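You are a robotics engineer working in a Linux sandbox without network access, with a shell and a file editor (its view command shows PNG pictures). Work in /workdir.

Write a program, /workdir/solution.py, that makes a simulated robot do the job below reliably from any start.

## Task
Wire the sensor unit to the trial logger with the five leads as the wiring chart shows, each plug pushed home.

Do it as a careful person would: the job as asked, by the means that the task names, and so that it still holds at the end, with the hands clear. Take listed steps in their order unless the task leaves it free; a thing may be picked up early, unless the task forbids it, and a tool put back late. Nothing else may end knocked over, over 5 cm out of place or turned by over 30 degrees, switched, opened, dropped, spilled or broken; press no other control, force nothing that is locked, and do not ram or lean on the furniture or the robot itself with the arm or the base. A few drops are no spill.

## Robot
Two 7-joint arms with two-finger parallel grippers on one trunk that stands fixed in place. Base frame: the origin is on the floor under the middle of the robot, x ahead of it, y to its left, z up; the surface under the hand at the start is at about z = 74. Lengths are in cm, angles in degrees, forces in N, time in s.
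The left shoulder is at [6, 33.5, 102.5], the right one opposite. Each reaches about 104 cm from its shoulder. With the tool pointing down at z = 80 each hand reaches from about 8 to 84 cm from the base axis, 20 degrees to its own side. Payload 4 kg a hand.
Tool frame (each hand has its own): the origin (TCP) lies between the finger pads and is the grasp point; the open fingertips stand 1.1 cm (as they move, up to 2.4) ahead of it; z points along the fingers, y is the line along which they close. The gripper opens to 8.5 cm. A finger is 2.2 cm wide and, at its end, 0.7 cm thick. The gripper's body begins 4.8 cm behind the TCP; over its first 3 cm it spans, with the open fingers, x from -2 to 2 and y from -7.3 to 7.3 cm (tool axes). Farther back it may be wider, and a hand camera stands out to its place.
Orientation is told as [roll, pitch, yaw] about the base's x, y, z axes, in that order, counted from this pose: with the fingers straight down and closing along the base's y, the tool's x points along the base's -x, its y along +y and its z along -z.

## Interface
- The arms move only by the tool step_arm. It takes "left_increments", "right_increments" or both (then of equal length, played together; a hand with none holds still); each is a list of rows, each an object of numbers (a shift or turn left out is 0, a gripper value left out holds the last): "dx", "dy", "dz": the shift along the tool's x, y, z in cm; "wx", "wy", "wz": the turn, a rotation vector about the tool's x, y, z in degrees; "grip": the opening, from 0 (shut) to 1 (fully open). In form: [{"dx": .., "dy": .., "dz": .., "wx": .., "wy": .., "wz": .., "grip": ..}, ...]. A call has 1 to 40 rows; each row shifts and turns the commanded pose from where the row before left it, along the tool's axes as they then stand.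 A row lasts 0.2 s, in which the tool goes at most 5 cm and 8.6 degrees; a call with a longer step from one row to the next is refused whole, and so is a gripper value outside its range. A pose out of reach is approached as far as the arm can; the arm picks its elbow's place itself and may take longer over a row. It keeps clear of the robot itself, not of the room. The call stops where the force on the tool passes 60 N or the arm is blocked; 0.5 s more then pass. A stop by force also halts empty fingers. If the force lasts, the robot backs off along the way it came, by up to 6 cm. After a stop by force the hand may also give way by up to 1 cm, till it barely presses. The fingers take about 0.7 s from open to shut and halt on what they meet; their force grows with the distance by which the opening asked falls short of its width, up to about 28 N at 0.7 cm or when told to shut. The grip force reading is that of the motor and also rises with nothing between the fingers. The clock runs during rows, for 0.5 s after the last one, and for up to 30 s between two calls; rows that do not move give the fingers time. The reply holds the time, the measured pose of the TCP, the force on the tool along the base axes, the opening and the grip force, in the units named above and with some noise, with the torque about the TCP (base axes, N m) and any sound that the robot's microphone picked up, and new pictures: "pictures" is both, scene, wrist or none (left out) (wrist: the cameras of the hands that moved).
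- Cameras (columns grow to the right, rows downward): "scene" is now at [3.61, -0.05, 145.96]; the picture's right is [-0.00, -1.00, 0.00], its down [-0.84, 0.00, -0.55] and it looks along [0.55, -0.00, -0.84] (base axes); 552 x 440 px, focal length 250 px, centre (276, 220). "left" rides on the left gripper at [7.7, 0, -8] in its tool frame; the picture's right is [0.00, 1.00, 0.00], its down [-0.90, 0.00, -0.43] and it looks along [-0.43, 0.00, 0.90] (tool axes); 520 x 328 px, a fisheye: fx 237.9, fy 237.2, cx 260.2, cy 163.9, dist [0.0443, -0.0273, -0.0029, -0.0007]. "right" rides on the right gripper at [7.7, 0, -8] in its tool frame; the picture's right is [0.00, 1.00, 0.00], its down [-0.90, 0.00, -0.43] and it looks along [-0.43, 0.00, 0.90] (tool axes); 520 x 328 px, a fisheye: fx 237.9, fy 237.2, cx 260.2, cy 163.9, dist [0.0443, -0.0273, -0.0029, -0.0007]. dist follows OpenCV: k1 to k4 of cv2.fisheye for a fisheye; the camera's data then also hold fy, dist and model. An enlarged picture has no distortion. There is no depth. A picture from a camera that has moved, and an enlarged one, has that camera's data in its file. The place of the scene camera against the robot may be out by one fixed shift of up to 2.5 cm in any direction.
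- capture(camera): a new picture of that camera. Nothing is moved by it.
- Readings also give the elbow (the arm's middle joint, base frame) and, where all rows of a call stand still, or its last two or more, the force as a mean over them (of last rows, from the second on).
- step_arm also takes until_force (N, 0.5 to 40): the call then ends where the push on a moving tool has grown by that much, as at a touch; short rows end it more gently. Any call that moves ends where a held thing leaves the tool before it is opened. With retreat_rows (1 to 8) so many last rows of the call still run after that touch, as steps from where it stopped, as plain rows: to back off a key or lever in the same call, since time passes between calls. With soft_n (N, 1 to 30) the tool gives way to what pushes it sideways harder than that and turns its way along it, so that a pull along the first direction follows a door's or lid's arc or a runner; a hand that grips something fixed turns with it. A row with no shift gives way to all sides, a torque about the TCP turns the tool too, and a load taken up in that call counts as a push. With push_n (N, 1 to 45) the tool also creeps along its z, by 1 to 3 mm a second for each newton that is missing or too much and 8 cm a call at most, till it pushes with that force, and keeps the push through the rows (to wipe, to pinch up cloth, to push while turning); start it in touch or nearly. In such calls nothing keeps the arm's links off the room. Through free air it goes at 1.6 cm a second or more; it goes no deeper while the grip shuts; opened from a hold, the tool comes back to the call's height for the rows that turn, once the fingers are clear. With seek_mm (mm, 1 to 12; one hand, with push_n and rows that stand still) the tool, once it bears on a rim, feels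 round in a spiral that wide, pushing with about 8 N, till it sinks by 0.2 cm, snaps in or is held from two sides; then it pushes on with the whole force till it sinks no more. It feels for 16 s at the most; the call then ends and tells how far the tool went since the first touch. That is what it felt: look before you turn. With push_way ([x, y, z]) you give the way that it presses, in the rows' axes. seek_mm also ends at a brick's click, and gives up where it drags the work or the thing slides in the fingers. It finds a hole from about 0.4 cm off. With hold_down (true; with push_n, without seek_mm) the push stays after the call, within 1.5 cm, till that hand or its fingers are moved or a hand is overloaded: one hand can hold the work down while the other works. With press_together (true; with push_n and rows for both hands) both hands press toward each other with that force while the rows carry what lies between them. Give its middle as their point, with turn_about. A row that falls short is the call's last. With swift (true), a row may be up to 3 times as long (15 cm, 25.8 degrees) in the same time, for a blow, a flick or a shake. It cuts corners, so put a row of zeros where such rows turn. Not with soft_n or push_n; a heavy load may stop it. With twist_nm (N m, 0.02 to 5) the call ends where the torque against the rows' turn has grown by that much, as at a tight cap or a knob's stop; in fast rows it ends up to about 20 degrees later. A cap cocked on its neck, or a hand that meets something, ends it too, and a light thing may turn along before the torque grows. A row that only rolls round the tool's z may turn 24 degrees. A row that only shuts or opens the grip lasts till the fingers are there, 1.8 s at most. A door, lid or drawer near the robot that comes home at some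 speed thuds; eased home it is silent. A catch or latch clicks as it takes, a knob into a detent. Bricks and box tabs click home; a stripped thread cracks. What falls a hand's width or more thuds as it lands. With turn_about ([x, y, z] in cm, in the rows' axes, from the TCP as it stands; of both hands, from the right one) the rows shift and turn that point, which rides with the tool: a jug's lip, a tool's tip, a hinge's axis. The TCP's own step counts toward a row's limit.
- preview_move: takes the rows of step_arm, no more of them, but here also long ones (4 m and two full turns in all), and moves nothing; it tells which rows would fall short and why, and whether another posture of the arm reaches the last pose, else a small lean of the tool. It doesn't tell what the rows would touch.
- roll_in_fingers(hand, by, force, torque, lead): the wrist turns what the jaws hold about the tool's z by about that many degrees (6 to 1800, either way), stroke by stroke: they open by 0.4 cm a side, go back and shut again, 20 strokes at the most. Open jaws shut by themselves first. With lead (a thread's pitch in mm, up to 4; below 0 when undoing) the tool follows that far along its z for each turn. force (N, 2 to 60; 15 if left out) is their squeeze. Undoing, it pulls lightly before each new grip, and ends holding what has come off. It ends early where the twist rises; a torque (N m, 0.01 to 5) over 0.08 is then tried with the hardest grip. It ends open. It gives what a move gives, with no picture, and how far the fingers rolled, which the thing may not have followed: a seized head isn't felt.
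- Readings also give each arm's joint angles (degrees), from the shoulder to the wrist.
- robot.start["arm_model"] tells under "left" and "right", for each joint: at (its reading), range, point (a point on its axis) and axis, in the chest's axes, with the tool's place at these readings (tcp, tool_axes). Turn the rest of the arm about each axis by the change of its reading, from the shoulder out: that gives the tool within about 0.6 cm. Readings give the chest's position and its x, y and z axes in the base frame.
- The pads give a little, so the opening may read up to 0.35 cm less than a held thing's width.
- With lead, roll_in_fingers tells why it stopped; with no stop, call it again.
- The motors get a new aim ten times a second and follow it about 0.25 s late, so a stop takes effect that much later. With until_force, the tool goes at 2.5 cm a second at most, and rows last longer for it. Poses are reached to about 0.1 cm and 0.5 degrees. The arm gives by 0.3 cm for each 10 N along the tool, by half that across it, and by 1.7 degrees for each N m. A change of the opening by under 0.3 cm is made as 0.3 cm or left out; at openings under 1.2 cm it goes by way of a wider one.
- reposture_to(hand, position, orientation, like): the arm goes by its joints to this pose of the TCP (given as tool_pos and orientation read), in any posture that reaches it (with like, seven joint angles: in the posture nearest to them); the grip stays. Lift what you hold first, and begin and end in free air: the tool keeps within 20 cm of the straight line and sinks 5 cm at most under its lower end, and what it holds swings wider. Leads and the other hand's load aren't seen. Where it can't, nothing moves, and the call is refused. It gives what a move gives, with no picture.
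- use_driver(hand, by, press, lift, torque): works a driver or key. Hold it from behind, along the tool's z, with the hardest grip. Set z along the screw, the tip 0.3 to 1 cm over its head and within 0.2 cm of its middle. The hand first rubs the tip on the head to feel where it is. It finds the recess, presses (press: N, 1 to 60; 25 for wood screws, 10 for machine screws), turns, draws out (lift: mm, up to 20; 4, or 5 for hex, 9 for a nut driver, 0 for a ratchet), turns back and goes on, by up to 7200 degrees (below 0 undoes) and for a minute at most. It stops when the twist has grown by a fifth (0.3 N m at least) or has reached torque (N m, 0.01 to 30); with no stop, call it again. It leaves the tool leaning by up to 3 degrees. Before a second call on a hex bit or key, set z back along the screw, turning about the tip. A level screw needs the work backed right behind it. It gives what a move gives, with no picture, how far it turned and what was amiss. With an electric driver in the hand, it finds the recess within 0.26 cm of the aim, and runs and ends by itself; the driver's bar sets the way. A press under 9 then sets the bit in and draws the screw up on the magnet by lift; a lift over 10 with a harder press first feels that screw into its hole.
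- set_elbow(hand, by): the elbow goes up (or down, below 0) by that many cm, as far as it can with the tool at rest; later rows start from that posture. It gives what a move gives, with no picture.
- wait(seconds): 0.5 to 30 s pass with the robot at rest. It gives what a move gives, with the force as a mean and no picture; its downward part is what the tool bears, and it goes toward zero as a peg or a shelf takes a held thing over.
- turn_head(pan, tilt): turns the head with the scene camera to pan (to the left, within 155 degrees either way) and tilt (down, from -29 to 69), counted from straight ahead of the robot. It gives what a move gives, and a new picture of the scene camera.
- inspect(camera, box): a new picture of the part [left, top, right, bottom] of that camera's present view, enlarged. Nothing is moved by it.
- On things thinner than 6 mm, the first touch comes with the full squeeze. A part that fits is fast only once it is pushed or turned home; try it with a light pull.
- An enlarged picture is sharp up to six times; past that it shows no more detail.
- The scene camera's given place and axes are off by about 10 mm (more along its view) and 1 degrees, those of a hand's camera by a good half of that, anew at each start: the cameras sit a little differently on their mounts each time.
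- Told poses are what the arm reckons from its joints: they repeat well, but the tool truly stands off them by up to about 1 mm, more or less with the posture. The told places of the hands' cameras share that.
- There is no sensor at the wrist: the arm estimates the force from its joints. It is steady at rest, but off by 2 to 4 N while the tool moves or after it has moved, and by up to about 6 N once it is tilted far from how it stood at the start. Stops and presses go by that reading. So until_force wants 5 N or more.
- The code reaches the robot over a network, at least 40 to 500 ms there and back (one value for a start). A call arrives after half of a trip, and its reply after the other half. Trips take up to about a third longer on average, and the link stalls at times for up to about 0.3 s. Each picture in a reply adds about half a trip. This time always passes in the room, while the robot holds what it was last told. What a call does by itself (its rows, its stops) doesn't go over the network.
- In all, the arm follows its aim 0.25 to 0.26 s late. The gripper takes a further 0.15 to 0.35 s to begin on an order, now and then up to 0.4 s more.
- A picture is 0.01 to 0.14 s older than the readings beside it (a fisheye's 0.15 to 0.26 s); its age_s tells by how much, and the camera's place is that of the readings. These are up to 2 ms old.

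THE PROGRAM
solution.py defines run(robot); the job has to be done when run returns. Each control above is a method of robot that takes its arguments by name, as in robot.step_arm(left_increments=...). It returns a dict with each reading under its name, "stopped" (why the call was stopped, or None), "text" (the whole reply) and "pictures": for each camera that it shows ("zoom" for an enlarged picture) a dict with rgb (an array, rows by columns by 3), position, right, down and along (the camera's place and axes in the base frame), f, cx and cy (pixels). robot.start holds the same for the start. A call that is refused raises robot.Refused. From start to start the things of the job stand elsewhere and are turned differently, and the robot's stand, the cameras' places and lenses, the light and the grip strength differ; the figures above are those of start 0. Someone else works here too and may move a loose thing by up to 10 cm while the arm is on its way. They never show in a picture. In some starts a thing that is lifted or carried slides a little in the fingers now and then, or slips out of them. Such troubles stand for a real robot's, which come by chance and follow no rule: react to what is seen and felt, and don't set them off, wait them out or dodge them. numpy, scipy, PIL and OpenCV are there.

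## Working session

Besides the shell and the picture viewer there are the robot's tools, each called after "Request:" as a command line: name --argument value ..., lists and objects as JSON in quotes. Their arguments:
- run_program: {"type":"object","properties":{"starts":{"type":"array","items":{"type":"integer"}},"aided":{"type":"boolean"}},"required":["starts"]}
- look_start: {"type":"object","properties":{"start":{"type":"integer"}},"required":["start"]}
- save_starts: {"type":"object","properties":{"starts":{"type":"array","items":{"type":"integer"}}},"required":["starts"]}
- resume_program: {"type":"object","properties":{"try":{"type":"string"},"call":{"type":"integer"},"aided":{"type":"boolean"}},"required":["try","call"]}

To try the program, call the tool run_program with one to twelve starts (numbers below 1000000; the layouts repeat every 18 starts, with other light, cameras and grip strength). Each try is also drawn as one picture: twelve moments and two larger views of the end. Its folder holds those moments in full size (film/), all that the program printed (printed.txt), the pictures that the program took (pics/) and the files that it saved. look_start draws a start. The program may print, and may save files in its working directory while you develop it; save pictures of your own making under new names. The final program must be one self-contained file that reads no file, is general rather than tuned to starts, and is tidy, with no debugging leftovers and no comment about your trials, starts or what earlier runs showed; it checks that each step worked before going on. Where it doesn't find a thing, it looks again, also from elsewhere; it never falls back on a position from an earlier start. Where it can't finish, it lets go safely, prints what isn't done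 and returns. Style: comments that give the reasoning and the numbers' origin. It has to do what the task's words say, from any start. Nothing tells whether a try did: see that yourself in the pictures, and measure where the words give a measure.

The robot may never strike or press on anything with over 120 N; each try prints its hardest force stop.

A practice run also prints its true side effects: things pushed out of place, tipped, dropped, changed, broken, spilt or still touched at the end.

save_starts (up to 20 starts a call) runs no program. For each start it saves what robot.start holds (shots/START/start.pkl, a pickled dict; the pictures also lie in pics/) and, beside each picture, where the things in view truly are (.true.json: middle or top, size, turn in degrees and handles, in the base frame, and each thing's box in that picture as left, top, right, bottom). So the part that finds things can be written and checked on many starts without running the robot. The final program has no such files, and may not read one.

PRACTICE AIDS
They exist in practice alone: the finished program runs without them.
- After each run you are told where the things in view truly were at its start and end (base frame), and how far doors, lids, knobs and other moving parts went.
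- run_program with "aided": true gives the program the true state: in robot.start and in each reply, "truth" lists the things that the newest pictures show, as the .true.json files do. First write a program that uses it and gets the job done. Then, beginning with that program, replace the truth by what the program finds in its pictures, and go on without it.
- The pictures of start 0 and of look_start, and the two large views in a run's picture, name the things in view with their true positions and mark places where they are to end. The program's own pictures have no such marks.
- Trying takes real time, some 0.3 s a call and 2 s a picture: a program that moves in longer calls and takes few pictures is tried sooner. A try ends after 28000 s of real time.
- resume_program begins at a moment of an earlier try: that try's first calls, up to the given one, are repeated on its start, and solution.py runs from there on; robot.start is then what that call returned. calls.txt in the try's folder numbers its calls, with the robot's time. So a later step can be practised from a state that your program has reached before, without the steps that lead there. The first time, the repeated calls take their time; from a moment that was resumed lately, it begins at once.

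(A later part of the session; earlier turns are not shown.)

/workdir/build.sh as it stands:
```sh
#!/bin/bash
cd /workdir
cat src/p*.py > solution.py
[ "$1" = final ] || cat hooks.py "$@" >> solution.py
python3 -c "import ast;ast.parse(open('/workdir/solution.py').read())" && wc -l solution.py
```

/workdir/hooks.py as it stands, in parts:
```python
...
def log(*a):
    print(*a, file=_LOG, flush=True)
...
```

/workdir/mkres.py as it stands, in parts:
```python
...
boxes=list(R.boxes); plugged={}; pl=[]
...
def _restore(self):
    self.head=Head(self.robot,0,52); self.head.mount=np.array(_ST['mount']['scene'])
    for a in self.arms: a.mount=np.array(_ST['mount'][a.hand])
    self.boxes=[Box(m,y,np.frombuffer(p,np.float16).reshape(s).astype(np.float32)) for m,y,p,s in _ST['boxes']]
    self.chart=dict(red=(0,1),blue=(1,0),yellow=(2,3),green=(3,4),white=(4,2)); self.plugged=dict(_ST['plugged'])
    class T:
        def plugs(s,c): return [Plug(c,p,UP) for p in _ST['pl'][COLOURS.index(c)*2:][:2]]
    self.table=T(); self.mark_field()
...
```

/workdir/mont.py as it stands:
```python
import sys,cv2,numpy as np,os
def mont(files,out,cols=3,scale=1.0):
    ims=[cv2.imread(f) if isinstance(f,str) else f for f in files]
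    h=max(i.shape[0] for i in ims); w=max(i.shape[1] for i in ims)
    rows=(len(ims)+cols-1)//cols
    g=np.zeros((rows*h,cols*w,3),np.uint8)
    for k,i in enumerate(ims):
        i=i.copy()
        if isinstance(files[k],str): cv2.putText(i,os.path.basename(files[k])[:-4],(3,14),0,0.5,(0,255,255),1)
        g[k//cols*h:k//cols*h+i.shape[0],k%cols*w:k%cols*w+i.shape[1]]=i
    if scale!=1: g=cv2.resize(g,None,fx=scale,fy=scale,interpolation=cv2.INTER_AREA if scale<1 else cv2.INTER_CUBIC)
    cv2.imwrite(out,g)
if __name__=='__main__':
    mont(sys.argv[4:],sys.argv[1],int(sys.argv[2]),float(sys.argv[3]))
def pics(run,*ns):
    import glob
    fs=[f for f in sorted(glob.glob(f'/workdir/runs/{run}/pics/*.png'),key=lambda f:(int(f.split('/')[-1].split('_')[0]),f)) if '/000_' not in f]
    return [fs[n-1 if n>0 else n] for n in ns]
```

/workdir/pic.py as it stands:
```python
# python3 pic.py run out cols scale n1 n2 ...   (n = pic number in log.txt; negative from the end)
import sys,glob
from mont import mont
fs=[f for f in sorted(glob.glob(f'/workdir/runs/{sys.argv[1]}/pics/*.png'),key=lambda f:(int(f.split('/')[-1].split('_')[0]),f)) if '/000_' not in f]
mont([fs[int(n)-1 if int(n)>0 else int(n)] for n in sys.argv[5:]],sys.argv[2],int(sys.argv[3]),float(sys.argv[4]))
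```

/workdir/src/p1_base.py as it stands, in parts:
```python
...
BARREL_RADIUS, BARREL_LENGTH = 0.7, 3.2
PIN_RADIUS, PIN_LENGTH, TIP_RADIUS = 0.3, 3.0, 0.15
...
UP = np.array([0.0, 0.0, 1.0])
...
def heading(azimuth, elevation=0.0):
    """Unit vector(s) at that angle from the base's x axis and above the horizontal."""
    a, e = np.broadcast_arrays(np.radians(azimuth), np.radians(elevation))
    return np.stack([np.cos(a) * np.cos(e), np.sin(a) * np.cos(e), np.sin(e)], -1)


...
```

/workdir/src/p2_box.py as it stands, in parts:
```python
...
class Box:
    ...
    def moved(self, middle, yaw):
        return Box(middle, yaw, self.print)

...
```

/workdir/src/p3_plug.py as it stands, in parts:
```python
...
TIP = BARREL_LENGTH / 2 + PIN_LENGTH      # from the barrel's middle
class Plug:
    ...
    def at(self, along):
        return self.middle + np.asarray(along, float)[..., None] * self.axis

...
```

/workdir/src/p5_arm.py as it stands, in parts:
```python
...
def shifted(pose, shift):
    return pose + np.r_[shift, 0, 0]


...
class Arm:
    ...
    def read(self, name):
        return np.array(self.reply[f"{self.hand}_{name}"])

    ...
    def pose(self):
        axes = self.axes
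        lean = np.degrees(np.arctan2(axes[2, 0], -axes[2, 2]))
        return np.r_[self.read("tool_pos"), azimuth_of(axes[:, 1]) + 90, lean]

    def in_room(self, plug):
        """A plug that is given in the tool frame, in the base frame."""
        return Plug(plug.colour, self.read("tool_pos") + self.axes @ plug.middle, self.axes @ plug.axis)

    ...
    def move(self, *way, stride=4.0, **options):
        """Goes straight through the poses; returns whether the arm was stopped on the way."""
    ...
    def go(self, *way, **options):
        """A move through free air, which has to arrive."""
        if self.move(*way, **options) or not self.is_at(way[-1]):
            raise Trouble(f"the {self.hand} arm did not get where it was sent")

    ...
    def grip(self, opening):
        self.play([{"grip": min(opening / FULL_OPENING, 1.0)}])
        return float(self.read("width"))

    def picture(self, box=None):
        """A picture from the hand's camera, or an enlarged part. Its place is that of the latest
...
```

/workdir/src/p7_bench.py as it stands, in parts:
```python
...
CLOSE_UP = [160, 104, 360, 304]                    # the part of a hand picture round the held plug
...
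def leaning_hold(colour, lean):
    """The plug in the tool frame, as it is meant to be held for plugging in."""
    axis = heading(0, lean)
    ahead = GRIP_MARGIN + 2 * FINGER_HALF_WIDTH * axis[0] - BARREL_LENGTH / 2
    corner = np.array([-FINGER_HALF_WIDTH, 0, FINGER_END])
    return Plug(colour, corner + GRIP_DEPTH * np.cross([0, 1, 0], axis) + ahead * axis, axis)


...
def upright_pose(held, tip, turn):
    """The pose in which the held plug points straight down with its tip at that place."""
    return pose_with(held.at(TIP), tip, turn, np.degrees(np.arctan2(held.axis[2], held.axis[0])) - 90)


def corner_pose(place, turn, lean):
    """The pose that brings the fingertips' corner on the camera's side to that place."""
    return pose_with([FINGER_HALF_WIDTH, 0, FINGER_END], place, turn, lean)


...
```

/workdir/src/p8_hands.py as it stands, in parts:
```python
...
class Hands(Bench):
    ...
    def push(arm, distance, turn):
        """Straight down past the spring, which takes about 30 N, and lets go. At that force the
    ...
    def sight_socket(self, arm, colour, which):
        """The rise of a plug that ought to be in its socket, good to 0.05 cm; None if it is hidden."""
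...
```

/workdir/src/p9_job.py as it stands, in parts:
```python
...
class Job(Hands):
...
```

View /workdir/v/a.png

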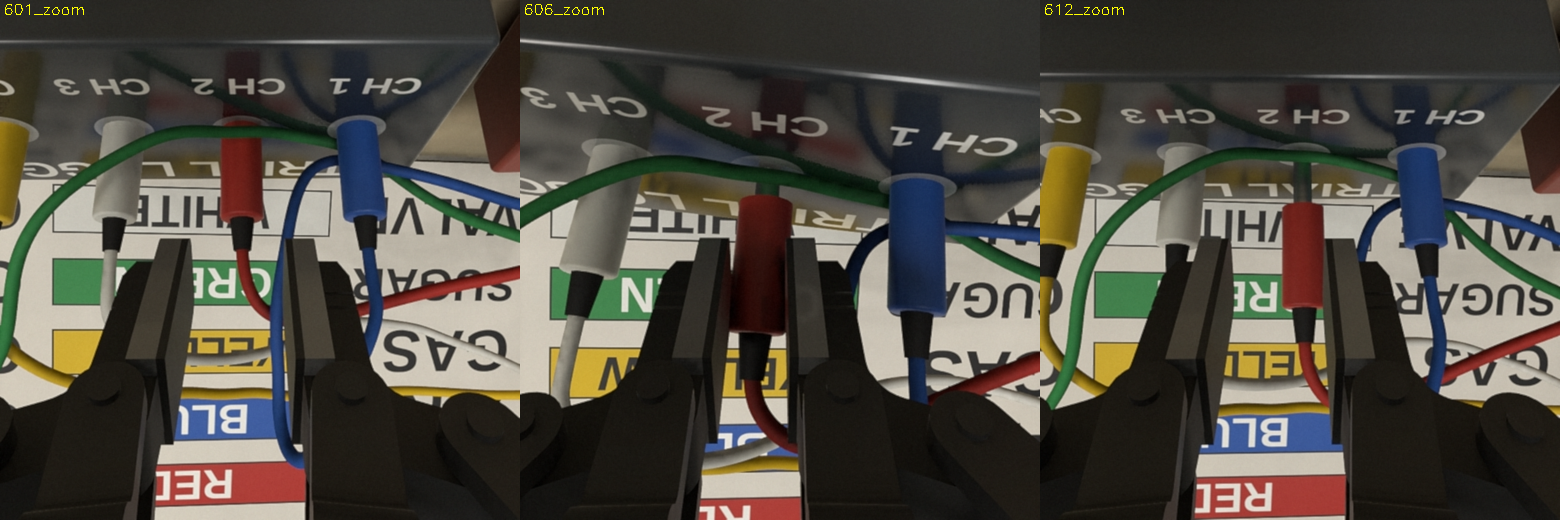

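```bash
cd /workdir && tail -3 runs/045_start131407/calls.txt; cat > x_rake.py <<'EOF'

def _work(self):
    _restore(self)
    arm = self.arms[1]
    colour, which, turn = "red", 1, -175.1
    self.boxes[1] = self.boxes[1].moved(np.array([57.8, -2.2, 78.79]), -85.0)
    socket, lean = self.socket(colour, which), arm.pose[4]
    rise = self.sight_socket(arm, colour, which)
    arm.go(corner_pose(socket + (BARREL_LENGTH + rise + 0.3) * UP, turn, lean), stride=1.5)
    arm.grip(0.5)
    self.push(arm, rise + 1.3, turn)
    self.sight_socket(arm, colour, which)
Job.work=_work
EOF
python3 mkres.py 042_start131407 530 x_rake.py
```

```text
555 1167.1 s step_arm
556 1167.9 s step_arm
557 1168.0 s inspect
2081 solution.py
```

Request:
resume_program --try "045_start131407" --call 557

```text
start 131407: the program ran to its end; ended at 1178 s after 10 calls; force stops 1, the hardest at 66 N; side effects: none; picture: runs/046_start131407/film.png
truly, at the start (base frame, cm): red lead middle [36.2, 3.3, 74.3]; red plug middle [35.2, 28.2, 74.7], turned -178.0 degrees; red plug middle [37.2, -21.6, 74.7], turned 3.0 degrees; blue lead middle [48.5, 14.7, 74.3]; blue plug middle [48.5, 39.6, 74.8], turned 15.0 degrees; blue plug middle [48.1, -10.2, 74.7], turned 179.0 degrees; yellow lead middle [25.7, 12.3, 74.3]; yellow plug middle [24.8, 37.1, 74.7], turned -178.0 degrees; yellow plug middle [26.7, -12.6, 74.7], turned 3.0 degrees; green lead middle [45.7, 1.6, 74.3]; green plug middle [41.9, 26.2, 74.7], turned -172.0 degrees; green plug middle [49.6, -23.0, 74.7], turned 9.0 degrees; white lead middle [31.6, 4.1, 74.3]; white plug middle [30.3, 28.9, 74.7], turned -177.0 degrees; white plug middle [33.0, -20.8, 74.7], turned 4.0 degrees; trial logger middle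 [57.7, -2.9, 76.4], turned -85.0 degrees
truly, at the end (base frame, cm): red lead middle [56.1, 18.0, 83.9]; red plug middle [53.6, 30.1, 79.4], turned 68.0 degrees; red plug middle [57.7, 1.9, 81.5], turned 165.0 degrees; blue lead middle [56.5, 11.7, 84.5]; blue plug middle [54.1, 26.1, 79.4], turned 52.0 degrees; blue plug middle [57.1, 5.7, 79.4], turned 32.0 degrees; yellow lead middle [62.5, 9.3, 86.4]; yellow plug middle [54.6, 22.2, 79.4], turned 18.0 degrees; yellow plug middle [58.1, -6.2, 79.4], turned 158.0 degrees; green lead middle [57.3, 2.8, 83.3]; green plug middle [55.1, 18.2, 79.8], turned -3.0 degrees; green plug middle [58.4, -10.2, 79.4], turned -170.0 degrees; white lead middle [62.0, 10.2, 86.2]; white plug middle [55.6, 14.2, 79.4], turned 16.0 degrees; white plug middle [57.8, -2.2, 79.4], turned -172.0 degrees; trial logger middle [57.8, -2.2, 76.4], turned -85.0 degrees
```

```bash
cd /workdir && tail -14 runs/046_start131407/log.txt | cut -c1-200; tail -2 runs/046_start131407/calls.txt; python3 pic.py 046_start131407 v/a.png 2 1.0 -2 -1
```

```text
   #3 inspect right pic2
  = fit_plug [<red [57.58, 1.77, 82.32] az-153.7 el-88.0> 0.95]
  = measure_rise 1.93
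   #4 step t1171.7 r [56.87,1.7,86.65] o-39.8,4.9 F[-0.8,-1.1,-2.7] w2.17/0.1 q[15,51,-51,103,-82,-59,-113] 
   #5 step t1172.9 r [56.78,1.75,86.72] o-39.8,5.5 F[-1.7,0.8,-2.6] w0.65/2.3 q[15,51,-52,103,-82,-59,-113] 
>> push [right 3.23 -175.10]
   #6 step t1174.8 r [56.92,1.79,86.44] o-43.7,4.5 F[-4.5,-1.7,-0.4] w0.68/6.7 q[17,51,-49,106,-76,-60,-120] [S: after the stop); the commanded pose is now the measured one] | stops so far: 1, the har
   #7 step t1176.0 r [56.93,1.82,86.38] o-43.7,4.3 F[-0.6,-1.4,-2.5] w2.24/0.1 q[17,51,-49,105,-76,-60,-121] stops so far: 1, the hardest at 66 N
   #8 step t1177.4 r [53.44,1.49,90.04] o-43.7,4.4 F[-0.3,-1.9,-1.8] w2.24/0.0 q[18,46,-53,109,-81,-63,-120] stops so far: 1, the hardest at 66 N
  = push False
   #10 inspect right pic3
  = fit_plug [<red [57.49, 1.87, 82.72] az-114.2 el-87.9> 0.90]
  = measure_rise 2.33
real 28.20451259613037 cpu 0.806267025
566 1178.2 s step_arm
567 1178.3 s inspect
```

View /workdir/v/a.png

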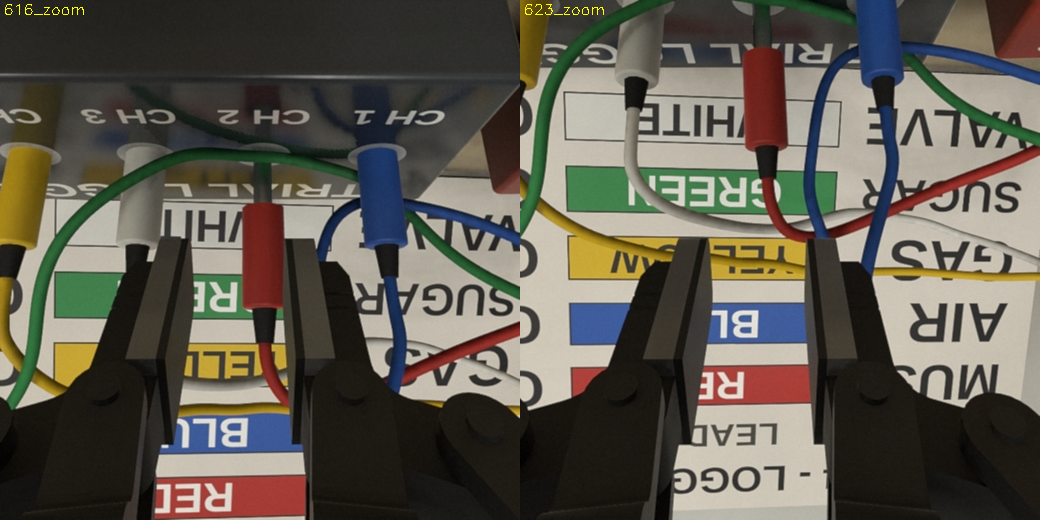

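```bash
cd /workdir && python3 - <<'EOF'
import glob,re
n=0
for f in sorted(glob.glob('runs/0[23]*_start*/log.txt')+glob.glob('runs/04[012]_start*/log.txt')):
    L=open(f).read().split('\n')
    cur=None
    for i,l in enumerate(L):
        if l.startswith('>> see_home'):
            n+=1
            seq=[]
            for m in L[i+1:]:
                if m.startswith('>> leave_socket') or m.startswith('>> rest'): break
                if m.startswith('  = measure_rise'): seq.append(m.split()[-1])
                if m.startswith('>> rake'): seq.append('R')
                if m.startswith('  = push'): seq.append('P'+m.split()[-1][0])
            if len(seq)>1: print(f.split('/')[1], l[12:], ' '.join(seq))
print(n)
EOF
```

```text
023_start16 [left green 0 -175.10 False] 0.30 R PF 0.30 R PT 0.01
023_start4 [left blue 1 -182.48 False] 0.36 R PF 0.35 R PT 0.03
023_start6 [right blue 1 -178.23 False] 0.35 R PF 0.29 R PT 0.02
024_start30 [left blue 1 -196.09 True] 0.32 R PF 0.39 R PF 0.41 R PF 0.02
025_start4508 [right blue 1 -181.78 False] 0.31 R PT 0.02
025_start7211 [left white 1 -175.31 False] 0.15 R PT -0.02
026_start11 [right red 1 -175.20 False] 0.34 R PT 0.04
026_start2 [right red 1 -170.78 False] 0.33 R PT 0.03
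026_start2 [left blue 1 -171.17 False] 0.27 R PT 0.02
028_start2 [right red 1 -170.58 False] 0.34 R PT 0.10
028_start2 [right green 0 -182.58 False] 0.38 R PT 0.02
028_start4 [left yellow 0 -175.07 False] 0.32 R PF 0.34 R PF 0.35 R PF 0.38 R PF 0.35 R PF 0.35
028_start4 [left blue 0 -174.91 False] 0.35 R PT -0.00
028_start4 [left yellow 0 -174.96 False] 0.36 R PF 0.38 R PF 0.33 R PF 0.33 R PF 0.36 R PF 0.34
028_start4 [left yellow 0 -174.96 False] 0.34 R PT 0.35 R PF 0.34 R PF 0.34 R PF 0.35 R
028_start9 [left blue 1 -189.04 False] 0.28 R PT 0.04
029_start10 [right red 1 -183.88 False] 0.33 R PF 0.29 R PT 0.03
029_start2 [right red 1 -170.61 False] 0.23 R PT -0.10
029_start2 [right green 1 -170.27 False] 0.67 R PF -0.03
029_start5 [right white 0 -185.55 True] 0.31 R PF -0.02
030_start12600 [right red 0 -162.43 False] 1.17 PF 1.02 PF 1.01 PF 1.03 PF 1.03 PF 1.04
030_start15469 [right green 0 -172.78 False] 0.31 R PT -0.01
030_start16428 [right blue 1 -196.01 False] 0.42 R PT 0.01
030_start19284 [left green 0 -179.98 False] 0.41 R PT 0.04
031_start25210 [right blue 1 -183.46 False] 0.25 R PT 0.03
034_start51311 [left green 1 -173.82 True] 0.15 PF 0.09
034_start51311 [right blue 1 -175.18 False] 0.35 R PT 0.00
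034_start51311 [left red 0 -186.88 False] 0.10 PF 0.17 R PF 0.12
034_start51311 [right white 0 -186.11 False] 0.15 PF 0.05
042_start131407 [left blue 1 -175.22 False] 0.31 R PF 0.26 R PF 0.37 R PF 0.28 R PF 0.30 R PF 0.30
042_start131407 [right blue 1 -175.14 False] 0.34 R PF 0.35 R PF 0.40 R PF 0.38 R PF 0.30 R PT 0.37
042_start131407 [right blue 1 -177.20 False] 0.37 R PF 0.35 R PF 0.33 R PF 0.34 R PF 0.35 R PF 0.33
042_start131407 [right blue 1 -180.44 False] 0.35 R PF 0.33 R PF 0.34 R PF 0.33 R PF 0.36 R PF 0.37
042_start86800 [left blue 1 -181.84 False] 0.28 R PT 0.02
042_start96679 [right blue 1 -182.19 False] 0.37 R PT 0.00
1145
```

```bash
cd /workdir && cat > x_rake.py <<'EOF'

def _work(self):
    _restore(self)
    arm = self.arms[1]
    colour, which, turn = "red", 1, -175.1
    self.boxes[1] = self.boxes[1].moved(np.array([57.8, -2.2, 78.79]), -85.0)
    socket, lean = self.socket(colour, which), arm.pose[4]
    rise = self.sight_socket(arm, colour, which)
    held = leaning_hold(colour, 50.0)
    arm.go(upright_pose(held, socket + (rise - PIN_LENGTH) * UP, turn), stride=1.5)
    arm.grip(0)
    arm.move(shifted(arm.pose, 0.6 * UP))
    arm.picture(CLOSE_UP)
    arm.move(upright_pose(held, socket - 1.7 * UP, turn), stride=0.3, until_force=8)
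    depth = socket[2] - arm.in_room(held).at(TIP)[2]
    self.push(arm, PIN_LENGTH - depth, turn)
    self.sight_socket(arm, colour, which)
Job.work=_work
EOF
python3 mkres.py 042_start131407 530 x_rake.py
```

```text
2086 solution.py
```

Request:
resume_program --try "045_start131407" --call 557

```text
start 131407: the program ran to its end; ended at 1183 s after 16 calls; force stops 0; side effects: none; picture: runs/047_start131407/film.png
truly, at the start (base frame, cm): red lead middle [36.2, 3.3, 74.3]; red plug middle [35.2, 28.2, 74.7], turned -178.0 degrees; red plug middle [37.2, -21.6, 74.7], turned 3.0 degrees; blue lead middle [48.5, 14.7, 74.3]; blue plug middle [48.5, 39.6, 74.8], turned 15.0 degrees; blue plug middle [48.1, -10.2, 74.7], turned 179.0 degrees; yellow lead middle [25.7, 12.3, 74.3]; yellow plug middle [24.8, 37.1, 74.7], turned -178.0 degrees; yellow plug middle [26.7, -12.6, 74.7], turned 3.0 degrees; green lead middle [45.7, 1.6, 74.3]; green plug middle [41.9, 26.2, 74.7], turned -172.0 degrees; green plug middle [49.6, -23.0, 74.7], turned 9.0 degrees; white lead middle [31.6, 4.1, 74.3]; white plug middle [30.3, 28.9, 74.7], turned -177.0 degrees; white plug middle [33.0, -20.8, 74.7], turned 4.0 degrees; trial logger middle [57.7, -2.9, 76.4], turned -85.0 degrees
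truly, at the end (base frame, cm): red lead middle [55.9, 18.0, 83.7]; red plug middle [53.6, 30.1, 79.4], turned 68.0 degrees; red plug middle [57.5, 1.7, 79.7], turned 176.0 degrees; blue lead middle [56.3, 11.6, 84.5]; blue plug middle [54.1, 26.1, 79.4], turned 52.0 degrees; blue plug middle [57.1, 5.7, 79.4], turned 32.0 degrees; yellow lead middle [62.5, 9.3, 86.5]; yellow plug middle [54.6, 22.2, 79.4], turned 18.0 degrees; yellow plug middle [58.1, -6.2, 79.4], turned 158.0 degrees; green lead middle [57.2, 2.7, 83.2]; green plug middle [55.1, 18.2, 79.8], turned -3.0 degrees; green plug middle [58.4, -10.2, 79.4], turned -170.0 degrees; white lead middle [62.0, 10.2, 86.2]; white plug middle [55.6, 14.2, 79.4], turned 16.0 degrees; white plug middle [57.8, -2.2, 79.4], turned -172.0 degrees; trial logger middle [57.8, -2.2, 76.4], turned -85.0 degrees
```

```bash
cd /workdir && tail -18 runs/047_start131407/log.txt | cut -c1-200; tail -2 runs/047_start131407/calls.txt; python3 pic.py 047_start131407 v/a.png 2 1.0 -2 -1
```

```text
  = fit_plug [<red [57.54, 1.77, 82.33] az-147.0 el-88.3> 0.95]
  = measure_rise 1.94
   #4 step t1171.5 r [55.75,1.62,84.18] o-39.9,4.8 F[0.3,-1.3,-0.7] w2.17/0.0 q[17,53,-50,105,-78,-60,-119] 
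   #5 step t1172.7 r [55.71,1.59,84.27] o-39.9,5.3 F[-0.3,-0.7,-1.0] w1.37/26.9 q[16,53,-50,106,-78,-59,-118] 
   #6 step t1173.5 r [55.74,1.57,84.83] o-39.9,5.3 F[0.3,-0.3,-1.6] w1.37/26.5 q[16,52,-50,105,-78,-59,-118] 
   #8 inspect right pic3
   #9 step t1176.0 r [55.67,1.62,83.76] o-40.2,4.8 F[-0.6,-0.3,2.4] w1.37/26.8 q[17,54,-49,106,-77,-60,-120] 
>> push [right 1.47 -175.10]
   #10 step t1177.3 r [55.57,1.62,81.61] o-41.7,4.4 F[1.3,-4.0,20.4] w1.37/26.1 q[19,56,-48,107,-72,-62,-125] 
   #11 step t1178.1 r [55.61,1.61,81.66] o-40.9,4.6 F[2.0,-2.1,8.2] w1.37/26.9 q[18,56,-48,106,-73,-61,-124] 
   #12 step t1178.9 r [55.64,1.62,81.69] o-40.7,4.7 F[1.2,-1.8,5.5] w1.37/26.7 q[18,56,-48,106,-73,-61,-124] 
   #13 step t1181.0 r [55.64,1.61,81.71] o-40.7,4.6 F[-0.1,-0.5,-0.9] w2.17/0.1 q[18,56,-48,106,-73,-61,-124] 
   #14 step t1182.5 r [52.21,1.3,85.11] o-40.3,4.6 F[-0.3,-0.8,-1.6] w2.17/0.0 q[19,50,-51,110,-79,-62,-124] 
  = push False
   #16 inspect right pic4
  = fit_plug [<red [57.56, 1.7, 80.69] az179.7 el-87.8> 1.00]
  = measure_rise 0.30
real 33.46592307090759 cpu 0.878147035
572 1183.2 s step_arm
573 1183.4 s inspect
```

View /workdir/v/a.png

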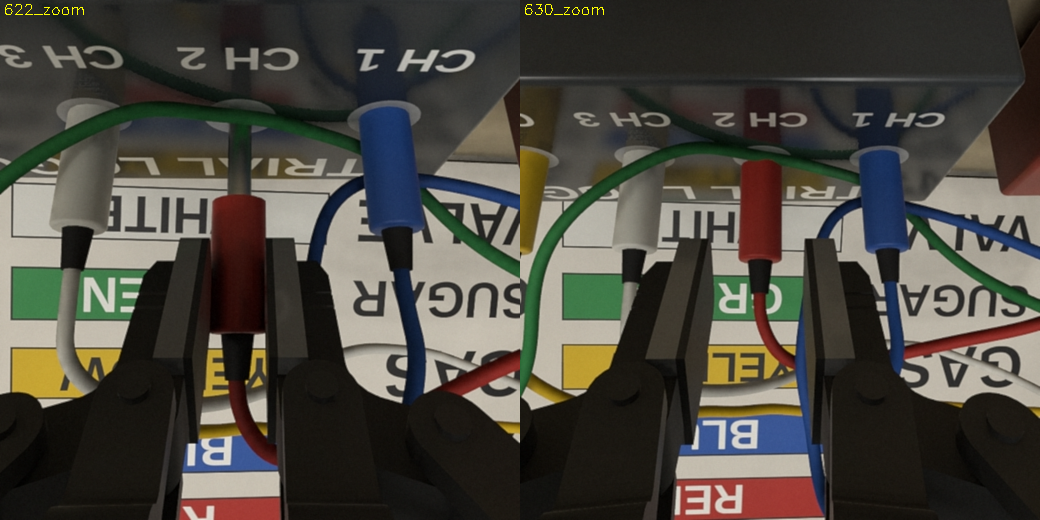

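```bash
cd /workdir && cat > x_rake.py <<'EOF'

def _work(self):
    _restore(self)
    arm = self.arms[1]
    colour, which, turn = "red", 1, -175.1
    self.boxes[1] = self.boxes[1].moved(np.array([57.8, -2.2, 78.79]), -85.0)
    socket, lean = self.socket(colour, which), arm.pose[4]
    for start, end in RAKES:
        rise = self.sight_socket(arm, colour, which)
        if rise is not None and rise < 0.14: break
        begin, finish = (corner_pose(socket + ahead * heading(turn), turn, arm.pose[4]) for ahead in (start, end))
        arm.go(shifted(begin, 4 * UP), stride=1.5)
        arm.move(begin, stride=0.5, until_force=8)
        arm.picture(CLOSE_UP)
        arm.move(finish, stride=0.5, until_force=14)
        arm.picture(CLOSE_UP)
        arm.move(shifted(arm.pose, 4 * UP), stride=1.0)
        rise = rise or 0.3
        arm.go(corner_pose(socket + (BARREL_LENGTH + rise + 0.3) * UP, turn, lean), stride=1.5)
        arm.grip(0.5)
        self.push(arm, rise + 1.3, turn)
    self.sight_socket(arm, colour, which)
Job.work=_work
RAKES = (1.2, -1.5), (-0.5, 2.2), (-2.0, 2.8)
EOF
python3 mkres.py 042_start131407 530 x_rake.py
```

```text
2092 solution.py
```

Request:
resume_program --try "047_start131407" --call 573

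```text
start 131407: the program ran to its end; ended at 1205 s after 22 calls; force stops 0; side effects: none; picture: runs/048_start131407/film.png
truly, at the start (base frame, cm): red lead middle [36.2, 3.3, 74.3]; red plug middle [35.2, 28.2, 74.7], turned -178.0 degrees; red plug middle [37.2, -21.6, 74.7], turned 3.0 degrees; blue lead middle [48.5, 14.7, 74.3]; blue plug middle [48.5, 39.6, 74.8], turned 15.0 degrees; blue plug middle [48.1, -10.2, 74.7], turned 179.0 degrees; yellow lead middle [25.7, 12.3, 74.3]; yellow plug middle [24.8, 37.1, 74.7], turned -178.0 degrees; yellow plug middle [26.7, -12.6, 74.7], turned 3.0 degrees; green lead middle [45.7, 1.6, 74.3]; green plug middle [41.9, 26.2, 74.7], turned -172.0 degrees; green plug middle [49.6, -23.0, 74.7], turned 9.0 degrees; white lead middle [31.6, 4.1, 74.3]; white plug middle [30.3, 28.9, 74.7], turned -177.0 degrees; white plug middle [33.0, -20.8, 74.7], turned 4.0 degrees; trial logger middle [57.7, -2.9, 76.4], turned -85.0 degrees
truly, at the end (base frame, cm): red lead middle [55.9, 17.4, 83.8]; red plug middle [53.5, 30.1, 79.4], turned 68.0 degrees; red plug middle [57.4, 1.8, 79.4], turned 177.0 degrees; blue lead middle [56.4, 11.7, 85.1]; blue plug middle [54.1, 26.1, 79.4], turned 52.0 degrees; blue plug middle [57.1, 5.8, 79.4], turned 31.0 degrees; yellow lead middle [62.5, 9.3, 86.4]; yellow plug middle [54.6, 22.2, 79.4], turned 18.0 degrees; yellow plug middle [58.1, -6.2, 79.4], turned 158.0 degrees; green lead middle [57.3, 2.9, 83.5]; green plug middle [55.1, 18.2, 79.8], turned -3.0 degrees; green plug middle [58.4, -10.2, 79.4], turned -170.0 degrees; white lead middle [62.1, 10.2, 86.2]; white plug middle [55.6, 14.2, 79.4], turned 17.0 degrees; white plug middle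 [57.8, -2.2, 79.4], turned -172.0 degrees; trial logger middle [57.8, -2.2, 76.4], turned -85.0 degrees
```

```bash
cd /workdir && cat runs/048_start131407/log.txt | cut -c1-150; python3 pic.py 048_start131407 v/a.png 4 0.75 $(seq 2 $(( $(ls runs/048_start131407/pics | grep -c png) - 1 )))
```

```text
   #1 turn_head  pic1
   #3 inspect right pic2
  = fit_plug [<red [57.6, 1.69, 80.7] az179.9 el-87.9> 1.00]
  = measure_rise 0.31
   #4 step t1187.1 r [55.65,1.61,85.32] o-40.1,5.1 F[-1.5,0.6,-1.7] w2.17/0.1 q[16,52,-51,105,-79,-60,-118] 
   #5 step t1189.5 r [55.58,1.69,81.66] o-40.4,5.1 F[-0.6,-1.6,3.2] w2.2/0.7 q[18,56,-48,106,-74,-60,-123] 
   #7 inspect right pic3
   #8 step t1192.3 r [57.8,2.09,81.34] o-39.8,4.7 F[-12.6,-2.1,9.9] w2.28/0.5 q[17,57,-47,103,-74,-57,-120] 
   #10 inspect right pic4
   #11 step t1194.6 r [58.08,1.77,84.36] o-39.5,5.0 F[-4.1,-0.7,-9.4] w2.17/0.0 q[16,54,-49,101,-80,-58,-114] 
   #12 step t1195.7 r [57.0,1.82,85.55] o-40.4,4.8 F[-2.0,0.6,-8.8] w2.17/0.1 q[16,52,-50,103,-80,-59,-116] 
   #13 step t1196.9 r [57.05,1.84,85.6] o-40.8,4.7 F[-1.6,1.5,-6.3] w0.65/1.7 q[16,52,-50,104,-79,-59,-116] 
>> push [right 1.61 -175.10]
   #14 step t1198.6 r [57.21,1.78,84.31] o-43.0,4.5 F[1.8,-1.3,26.3] w0.65/4.9 q[18,54,-48,105,-74,-60,-122] heard: snap
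   #15 step t1199.4 r [57.25,1.78,84.32] o-42.1,4.8 F[2.8,1.1,9.4] w0.65/4.1 q[17,54,-48,104,-75,-60,-120] 
   #16 step t1200.2 r [57.26,1.76,84.33] o-41.8,4.7 F[2.3,1.5,5.4] w0.65/3.7 q[17,54,-49,104,-76,-59,-120] 
   #17 step t1201.8 r [57.31,1.72,84.35] o-41.9,4.7 F[-0.6,1.0,-2.0] w2.2/0.1 q[17,54,-48,104,-76,-59,-120] 
   #18 step t1203.3 r [53.6,1.55,87.49] o-40.9,4.7 F[-0.5,0.2,-2.4] w2.2/0.1 q[18,48,-51,108,-82,-60,-119] 
  = push True
   #20 inspect right pic5
  = fit_plug [<red [57.56, 1.72, 80.34] az-174.4 el-87.5> 0.90]
  = measure_rise -0.05
   #22 inspect right pic6
  = fit_plug [<red [57.56, 1.73, 80.33] az-175.3 el-87.4> 0.88]
  = measure_rise -0.06
real 82.33394598960876 cpu 0.925925227
```

View /workdir/v/a.png

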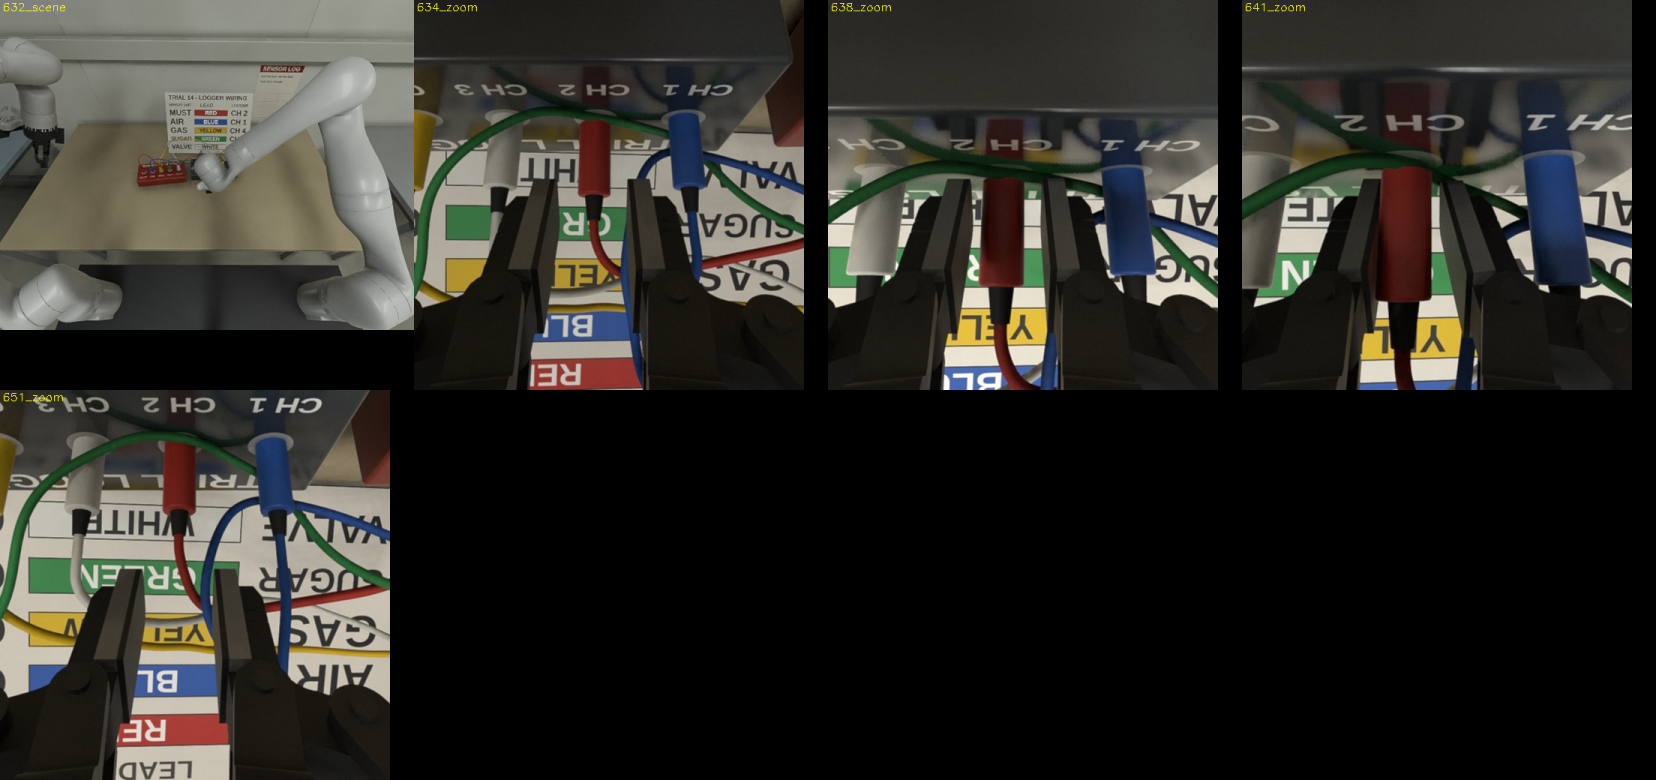

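```bash
cd /workdir && sed -i 's/^RAKES = .*/RAKES = (-1.8, 2.6), (-0.5, 2.2)/' x_rake.py && python3 mkres.py 042_start131407 530 x_rake.py
```

```text
2092 solution.py
```

Request:
resume_program --try "047_start131407" --call 573

```text
start 131407: the program ran to its end; ended at 1206 s after 22 calls; force stops 0; side effects: none; picture: runs/049_start131407/film.png
truly, at the start (base frame, cm): red lead middle [36.2, 3.3, 74.3]; red plug middle [35.2, 28.2, 74.7], turned -178.0 degrees; red plug middle [37.2, -21.6, 74.7], turned 3.0 degrees; blue lead middle [48.5, 14.7, 74.3]; blue plug middle [48.5, 39.6, 74.8], turned 15.0 degrees; blue plug middle [48.1, -10.2, 74.7], turned 179.0 degrees; yellow lead middle [25.7, 12.3, 74.3]; yellow plug middle [24.8, 37.1, 74.7], turned -178.0 degrees; yellow plug middle [26.7, -12.6, 74.7], turned 3.0 degrees; green lead middle [45.7, 1.6, 74.3]; green plug middle [41.9, 26.2, 74.7], turned -172.0 degrees; green plug middle [49.6, -23.0, 74.7], turned 9.0 degrees; white lead middle [31.6, 4.1, 74.3]; white plug middle [30.3, 28.9, 74.7], turned -177.0 degrees; white plug middle [33.0, -20.8, 74.7], turned 4.0 degrees; trial logger middle [57.7, -2.9, 76.4], turned -85.0 degrees
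truly, at the end (base frame, cm): red lead middle [56.1, 17.6, 83.5]; red plug middle [53.5, 30.1, 79.4], turned 68.0 degrees; red plug middle [57.5, 1.8, 79.4], turned 176.0 degrees; blue lead middle [56.8, 11.9, 84.4]; blue plug middle [54.1, 26.1, 79.4], turned 52.0 degrees; blue plug middle [57.1, 5.8, 79.4], turned 32.0 degrees; yellow lead middle [62.6, 9.2, 86.3]; yellow plug middle [54.6, 22.2, 79.4], turned 18.0 degrees; yellow plug middle [58.1, -6.2, 79.4], turned 158.0 degrees; green lead middle [57.1, 2.9, 83.0]; green plug middle [55.1, 18.2, 79.8], turned -3.0 degrees; green plug middle [58.4, -10.2, 79.4], turned -170.0 degrees; white lead middle [62.4, 10.0, 85.8]; white plug middle [55.6, 14.2, 79.4], turned 16.0 degrees; white plug middle [57.8, -2.3, 79.4], turned -172.0 degrees; trial logger middle [57.8, -2.2, 76.4], turned -85.0 degrees
```

```bash
cd /workdir && cat runs/049_start131407/log.txt | cut -c1-150; python3 pic.py 049_start131407 v/a.png 4 0.75 $(seq 3 $(( $(ls runs/049_start131407/pics | grep -c png) - 1 )))
```

```text
   #1 turn_head  pic1
   #3 inspect right pic2
  = fit_plug [<red [57.6, 1.69, 80.7] az-179.8 el-87.9> 1.00]
  = measure_rise 0.31
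   #4 step t1187.3 r [58.19,2.0,85.04] o-39.7,5.1 F[-8.9,-0.6,-4.3] w2.2/0.5 q[16,53,-50,101,-80,-58,-113] 
   #5 step t1189.5 r [59.0,1.83,81.93] o-40.7,4.9 F[-1.8,-0.6,2.4] w2.17/0.1 q[16,57,-48,102,-74,-58,-118] 
   #7 inspect right pic3
   #8 step t1193.0 r [54.54,1.51,81.51] o-41.1,3.9 F[3.1,0.0,7.0] w2.2/0.2 q[19,56,-48,108,-72,-61,-127] 
   #10 inspect right pic4
   #11 step t1195.4 r [54.22,1.49,84.95] o-40.3,4.5 F[-0.4,-0.3,-2.0] w2.17/0.0 q[18,52,-50,107,-78,-61,-121] 
   #12 step t1196.4 r [56.76,1.74,85.08] o-39.7,5.1 F[-1.3,-0.9,-1.9] w2.17/0.2 q[16,52,-50,103,-80,-58,-116] 
   #13 step t1197.8 r [56.73,1.75,85.1] o-40.3,5.2 F[-1.1,-0.5,-1.4] w0.68/22.4 q[16,52,-50,104,-79,-59,-116] 
>> push [right 1.61 -175.10]
   #14 step t1199.1 r [56.73,1.77,84.47] o-42.6,4.6 F[-6.3,-7.2,39.7] w0.76/24.7 q[18,54,-49,105,-75,-61,-121] heard: snap
   #15 step t1199.9 r [56.8,1.77,84.44] o-41.1,5.1 F[-4.4,-3.8,14.0] w0.76/24.3 q[17,53,-49,104,-77,-60,-118] 
   #16 step t1200.7 r [56.83,1.75,84.46] o-40.5,4.6 F[-3.1,-2.4,5.7] w0.76/24.5 q[17,53,-49,104,-78,-59,-118] 
   #17 step t1202.3 r [56.81,1.72,84.45] o-40.5,4.7 F[-1.2,-0.9,-1.6] w2.24/0.1 q[17,53,-49,104,-78,-59,-118] 
   #18 step t1203.8 r [53.69,1.44,87.84] o-40.1,4.7 F[0.0,-0.1,-2.1] w2.24/0.0 q[17,48,-52,107,-83,-60,-117] 
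  = push True
   #20 inspect right pic5
  = fit_plug [<red [57.54, 1.73, 80.4] az-154.1 el-89.0> 0.97]
  = measure_rise 0.01
   #22 inspect right pic6
  = fit_plug [<red [57.54, 1.73, 80.4] az-152.2 el-89.0> 0.98]
  = measure_rise 0.01
real 85.36203646659851 cpu 1.101433209
```

View /workdir/v/a.png

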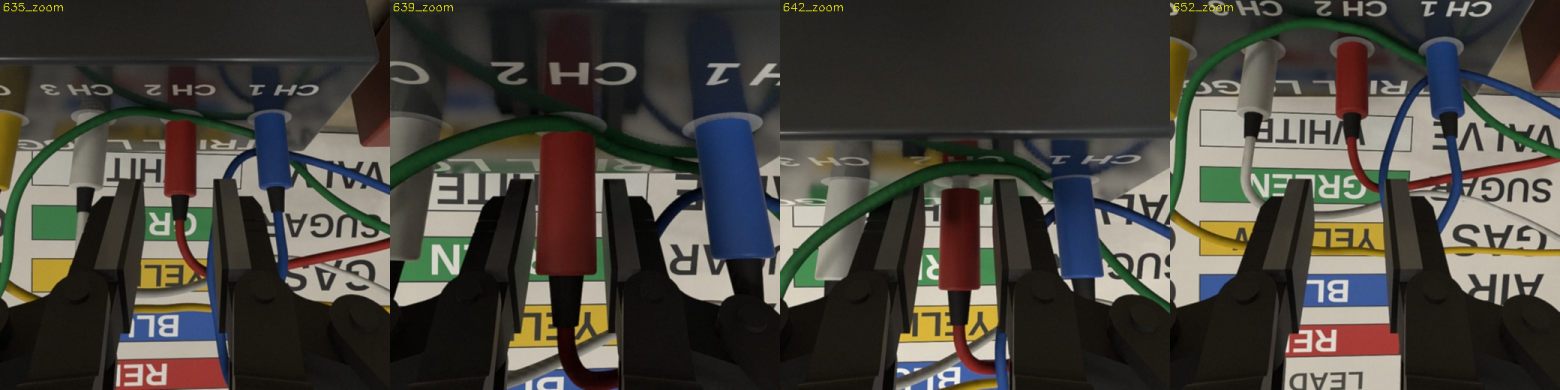

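```bash
cd /workdir && n=$(grep -n "see_home \[right red 0" runs/030_start12600/log.txt | head -1 | cut -d: -f1); sed -n "$((n-24)),$((n+24))p" runs/030_start12600/log.txt | cut -c1-170; cat runs/030_start12600/printed.txt | tail -5
```

```text
   #269 repo t531.5 r [49.92,25.46,89.39] o2.4,-12.0 F[0.3,-1.4,-0.5] w1.41/36.6 q[38,64,-43,40,32,72,105] 
   #270 repo t534.0 r [63.36,22.73,93.32] o-27.8,17.7 F[-1.4,0.3,-0.4] w1.41/37.0 q[39,64,-42,36,57,69,131] 
>> enter_socket [right <red [0.08, -0.13, 2.68] az-2.9 el42.4> 0 -162.43]
>> sight_box [right 0]
   #272 capture right pic69
  = follow_box [<box [71.56, 17.1, 78.85] -92.1> 0.74]
  = solve_sightings [[-0.16,0.0,0.74,0.8,-0.07,0.09] [<box [71.59, 17.08, 78.85] -92.0>] 0.07]
  = refine_box None
  = sight_box .
   #273 step t537.5 r [69.9,24.71,86.76] o-47.6,17.6 F[-0.4,-0.3,0.4] w1.41/37.2 q[41,66,-26,51,77,42,103] 
   #275 inspect right pic70
  = fit_plug [<red [71.82, 25.23, 84.82] az-121.7 el-87.6> 0.92]
  = fit_plug [<red [71.85, 25.24, 84.82] az-128.8 el-87.1> 0.93]
  = measure_hold <red [0.1, -0.09, 2.66] az-1.9 el40.8>
  = solve_sightings [[-0.16,0.0,0.74,0.8,-0.07,0.09] [<box [71.6, 17.08, 78.84] -91.9>] 0.06]
  = refine_box None
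   #276 step t540.4 r [69.86,24.73,85.85] o-49.1,17.5 F[-0.3,0.3,0.8] w1.41/36.9 q[42,66,-23,53,80,40,98] 
   #277 step t542.8 r [70.04,24.61,84.16] o-49.4,17.3 F[-1.5,-2.8,5.5] w1.41/36.5 q[42,68,-23,54,83,38,94] 
  = enter_socket 1.08
>> push [right 1.92 -162.43]
   #278 step t544.8 r [70.01,24.59,83.28] o-52.5,17.0 F[-3.7,-2.6,2.7] w1.41/37.1 q[44,68,-18,57,88,36,85] [S: arm was blocked; the commanded pose is now the measured one
   #279 step t546.6 r [70.0,24.58,83.27] o-52.5,16.9 F[-0.4,-1.1,0.7] w2.24/0.0 q[44,68,-18,57,88,36,84] stops so far: 1
   #280 step t548.3 r [66.37,23.43,86.3] o-52.4,17.5 F[0.5,0.3,1.8] w2.24/0.1 q[45,61,-17,66,90,38,80] stops so far: 1
  = push False
>> see_home [right red 0 -162.43 False]
   #282 inspect right pic71
  = fit_plug [<red [71.91, 25.15, 81.61] az-161.3 el-88.1> 1.00]
  = measure_rise 1.17
   #283 step t551.5 r [70.73,24.71,85.86] o-52.3,17.2 F[-0.6,-0.2,1.0] w2.24/0.0 q[43,66,-19,55,84,37,91] stops so far: 1
   #284 step t552.9 r [70.72,24.71,85.84] o-52.4,17.2 F[-0.7,-0.4,0.9] w0.61/2.9 q[43,66,-19,55,84,37,90] stops so far: 1
>> push [right 2.47 -162.43]
   #285 step t554.8 r [70.72,24.78,85.27] o-55.1,17.2 F[-3.5,-3.4,2.7] w0.72/6.9 q[45,66,-15,58,89,35,82] [S: arm was blocked; the commanded pose is now the measured one]
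   #286 step t556.8 r [70.71,24.76,85.26] o-54.9,17.0 F[-0.3,-0.5,1.2] w2.2/0.0 q[45,66,-15,58,89,35,82] stops so far: 2
   #287 step t558.4 r [66.95,23.61,87.94] o-54.9,17.1 F[0.4,-0.2,0.2] w2.2/0.0 q[47,60,-14,67,92,36,76] stops so far: 2
  = push False
   #289 inspect right pic72
  = fit_plug [<red [71.92, 25.14, 81.46] az-163.5 el-88.1> 1.00]
  = measure_rise 1.02
   #290 step t561.5 r [70.62,24.66,85.6] o-54.8,17.6 F[-0.5,0.9,0.5] w2.2/0.0 q[45,66,-14,58,88,35,84] stops so far: 2
   #291 step t563.2 r [70.63,24.66,85.6] o-54.8,17.6 F[-0.2,0.9,0.3] w0.61/34.7 q[45,66,-14,58,88,35,83] stops so far: 2
>> push [right 2.32 -162.43]
   #292 step t565.1 r [70.55,24.75,85.5] o-57.8,16.5 F[-4.4,-2.8,2.7] w0.61/35.0 q[47,66,-10,61,95,33,73] [S: arm was blocked; the commanded pose is now the measured one]
   #293 step t566.9 r [70.55,24.73,85.5] o-57.8,16.4 F[-1.2,-0.6,0.8] w2.2/0.2 q[47,65,-10,61,95,33,73] stops so far: 3
   #294 step t568.6 r [66.61,23.57,88.11] o-57.7,17.2 F[-0.5,-0.2,0.9] w2.2/0.0 q[49,59,-9,70,97,35,68] stops so far: 3
  = push False
   #296 inspect right pic73
  = fit_plug [<red [71.91, 25.15, 81.45] az-157.2 el-88.2> 1.00]
  = measure_rise 1.01
   #297 step t571.8 r [70.55,24.6,85.6] o-57.6,17.1 F[-0.1,-0.7,0.7] w2.2/0.0 q[47,65,-10,61,94,33,74] stops so far: 3
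  File "solution.py", line 1941, in call
    if s.n > _LIMIT: raise RuntimeError('call limit')
                     ^^^^^^^^^^^^^^^^^^^^^^^^^^^^^^^^
RuntimeError: call limit
```

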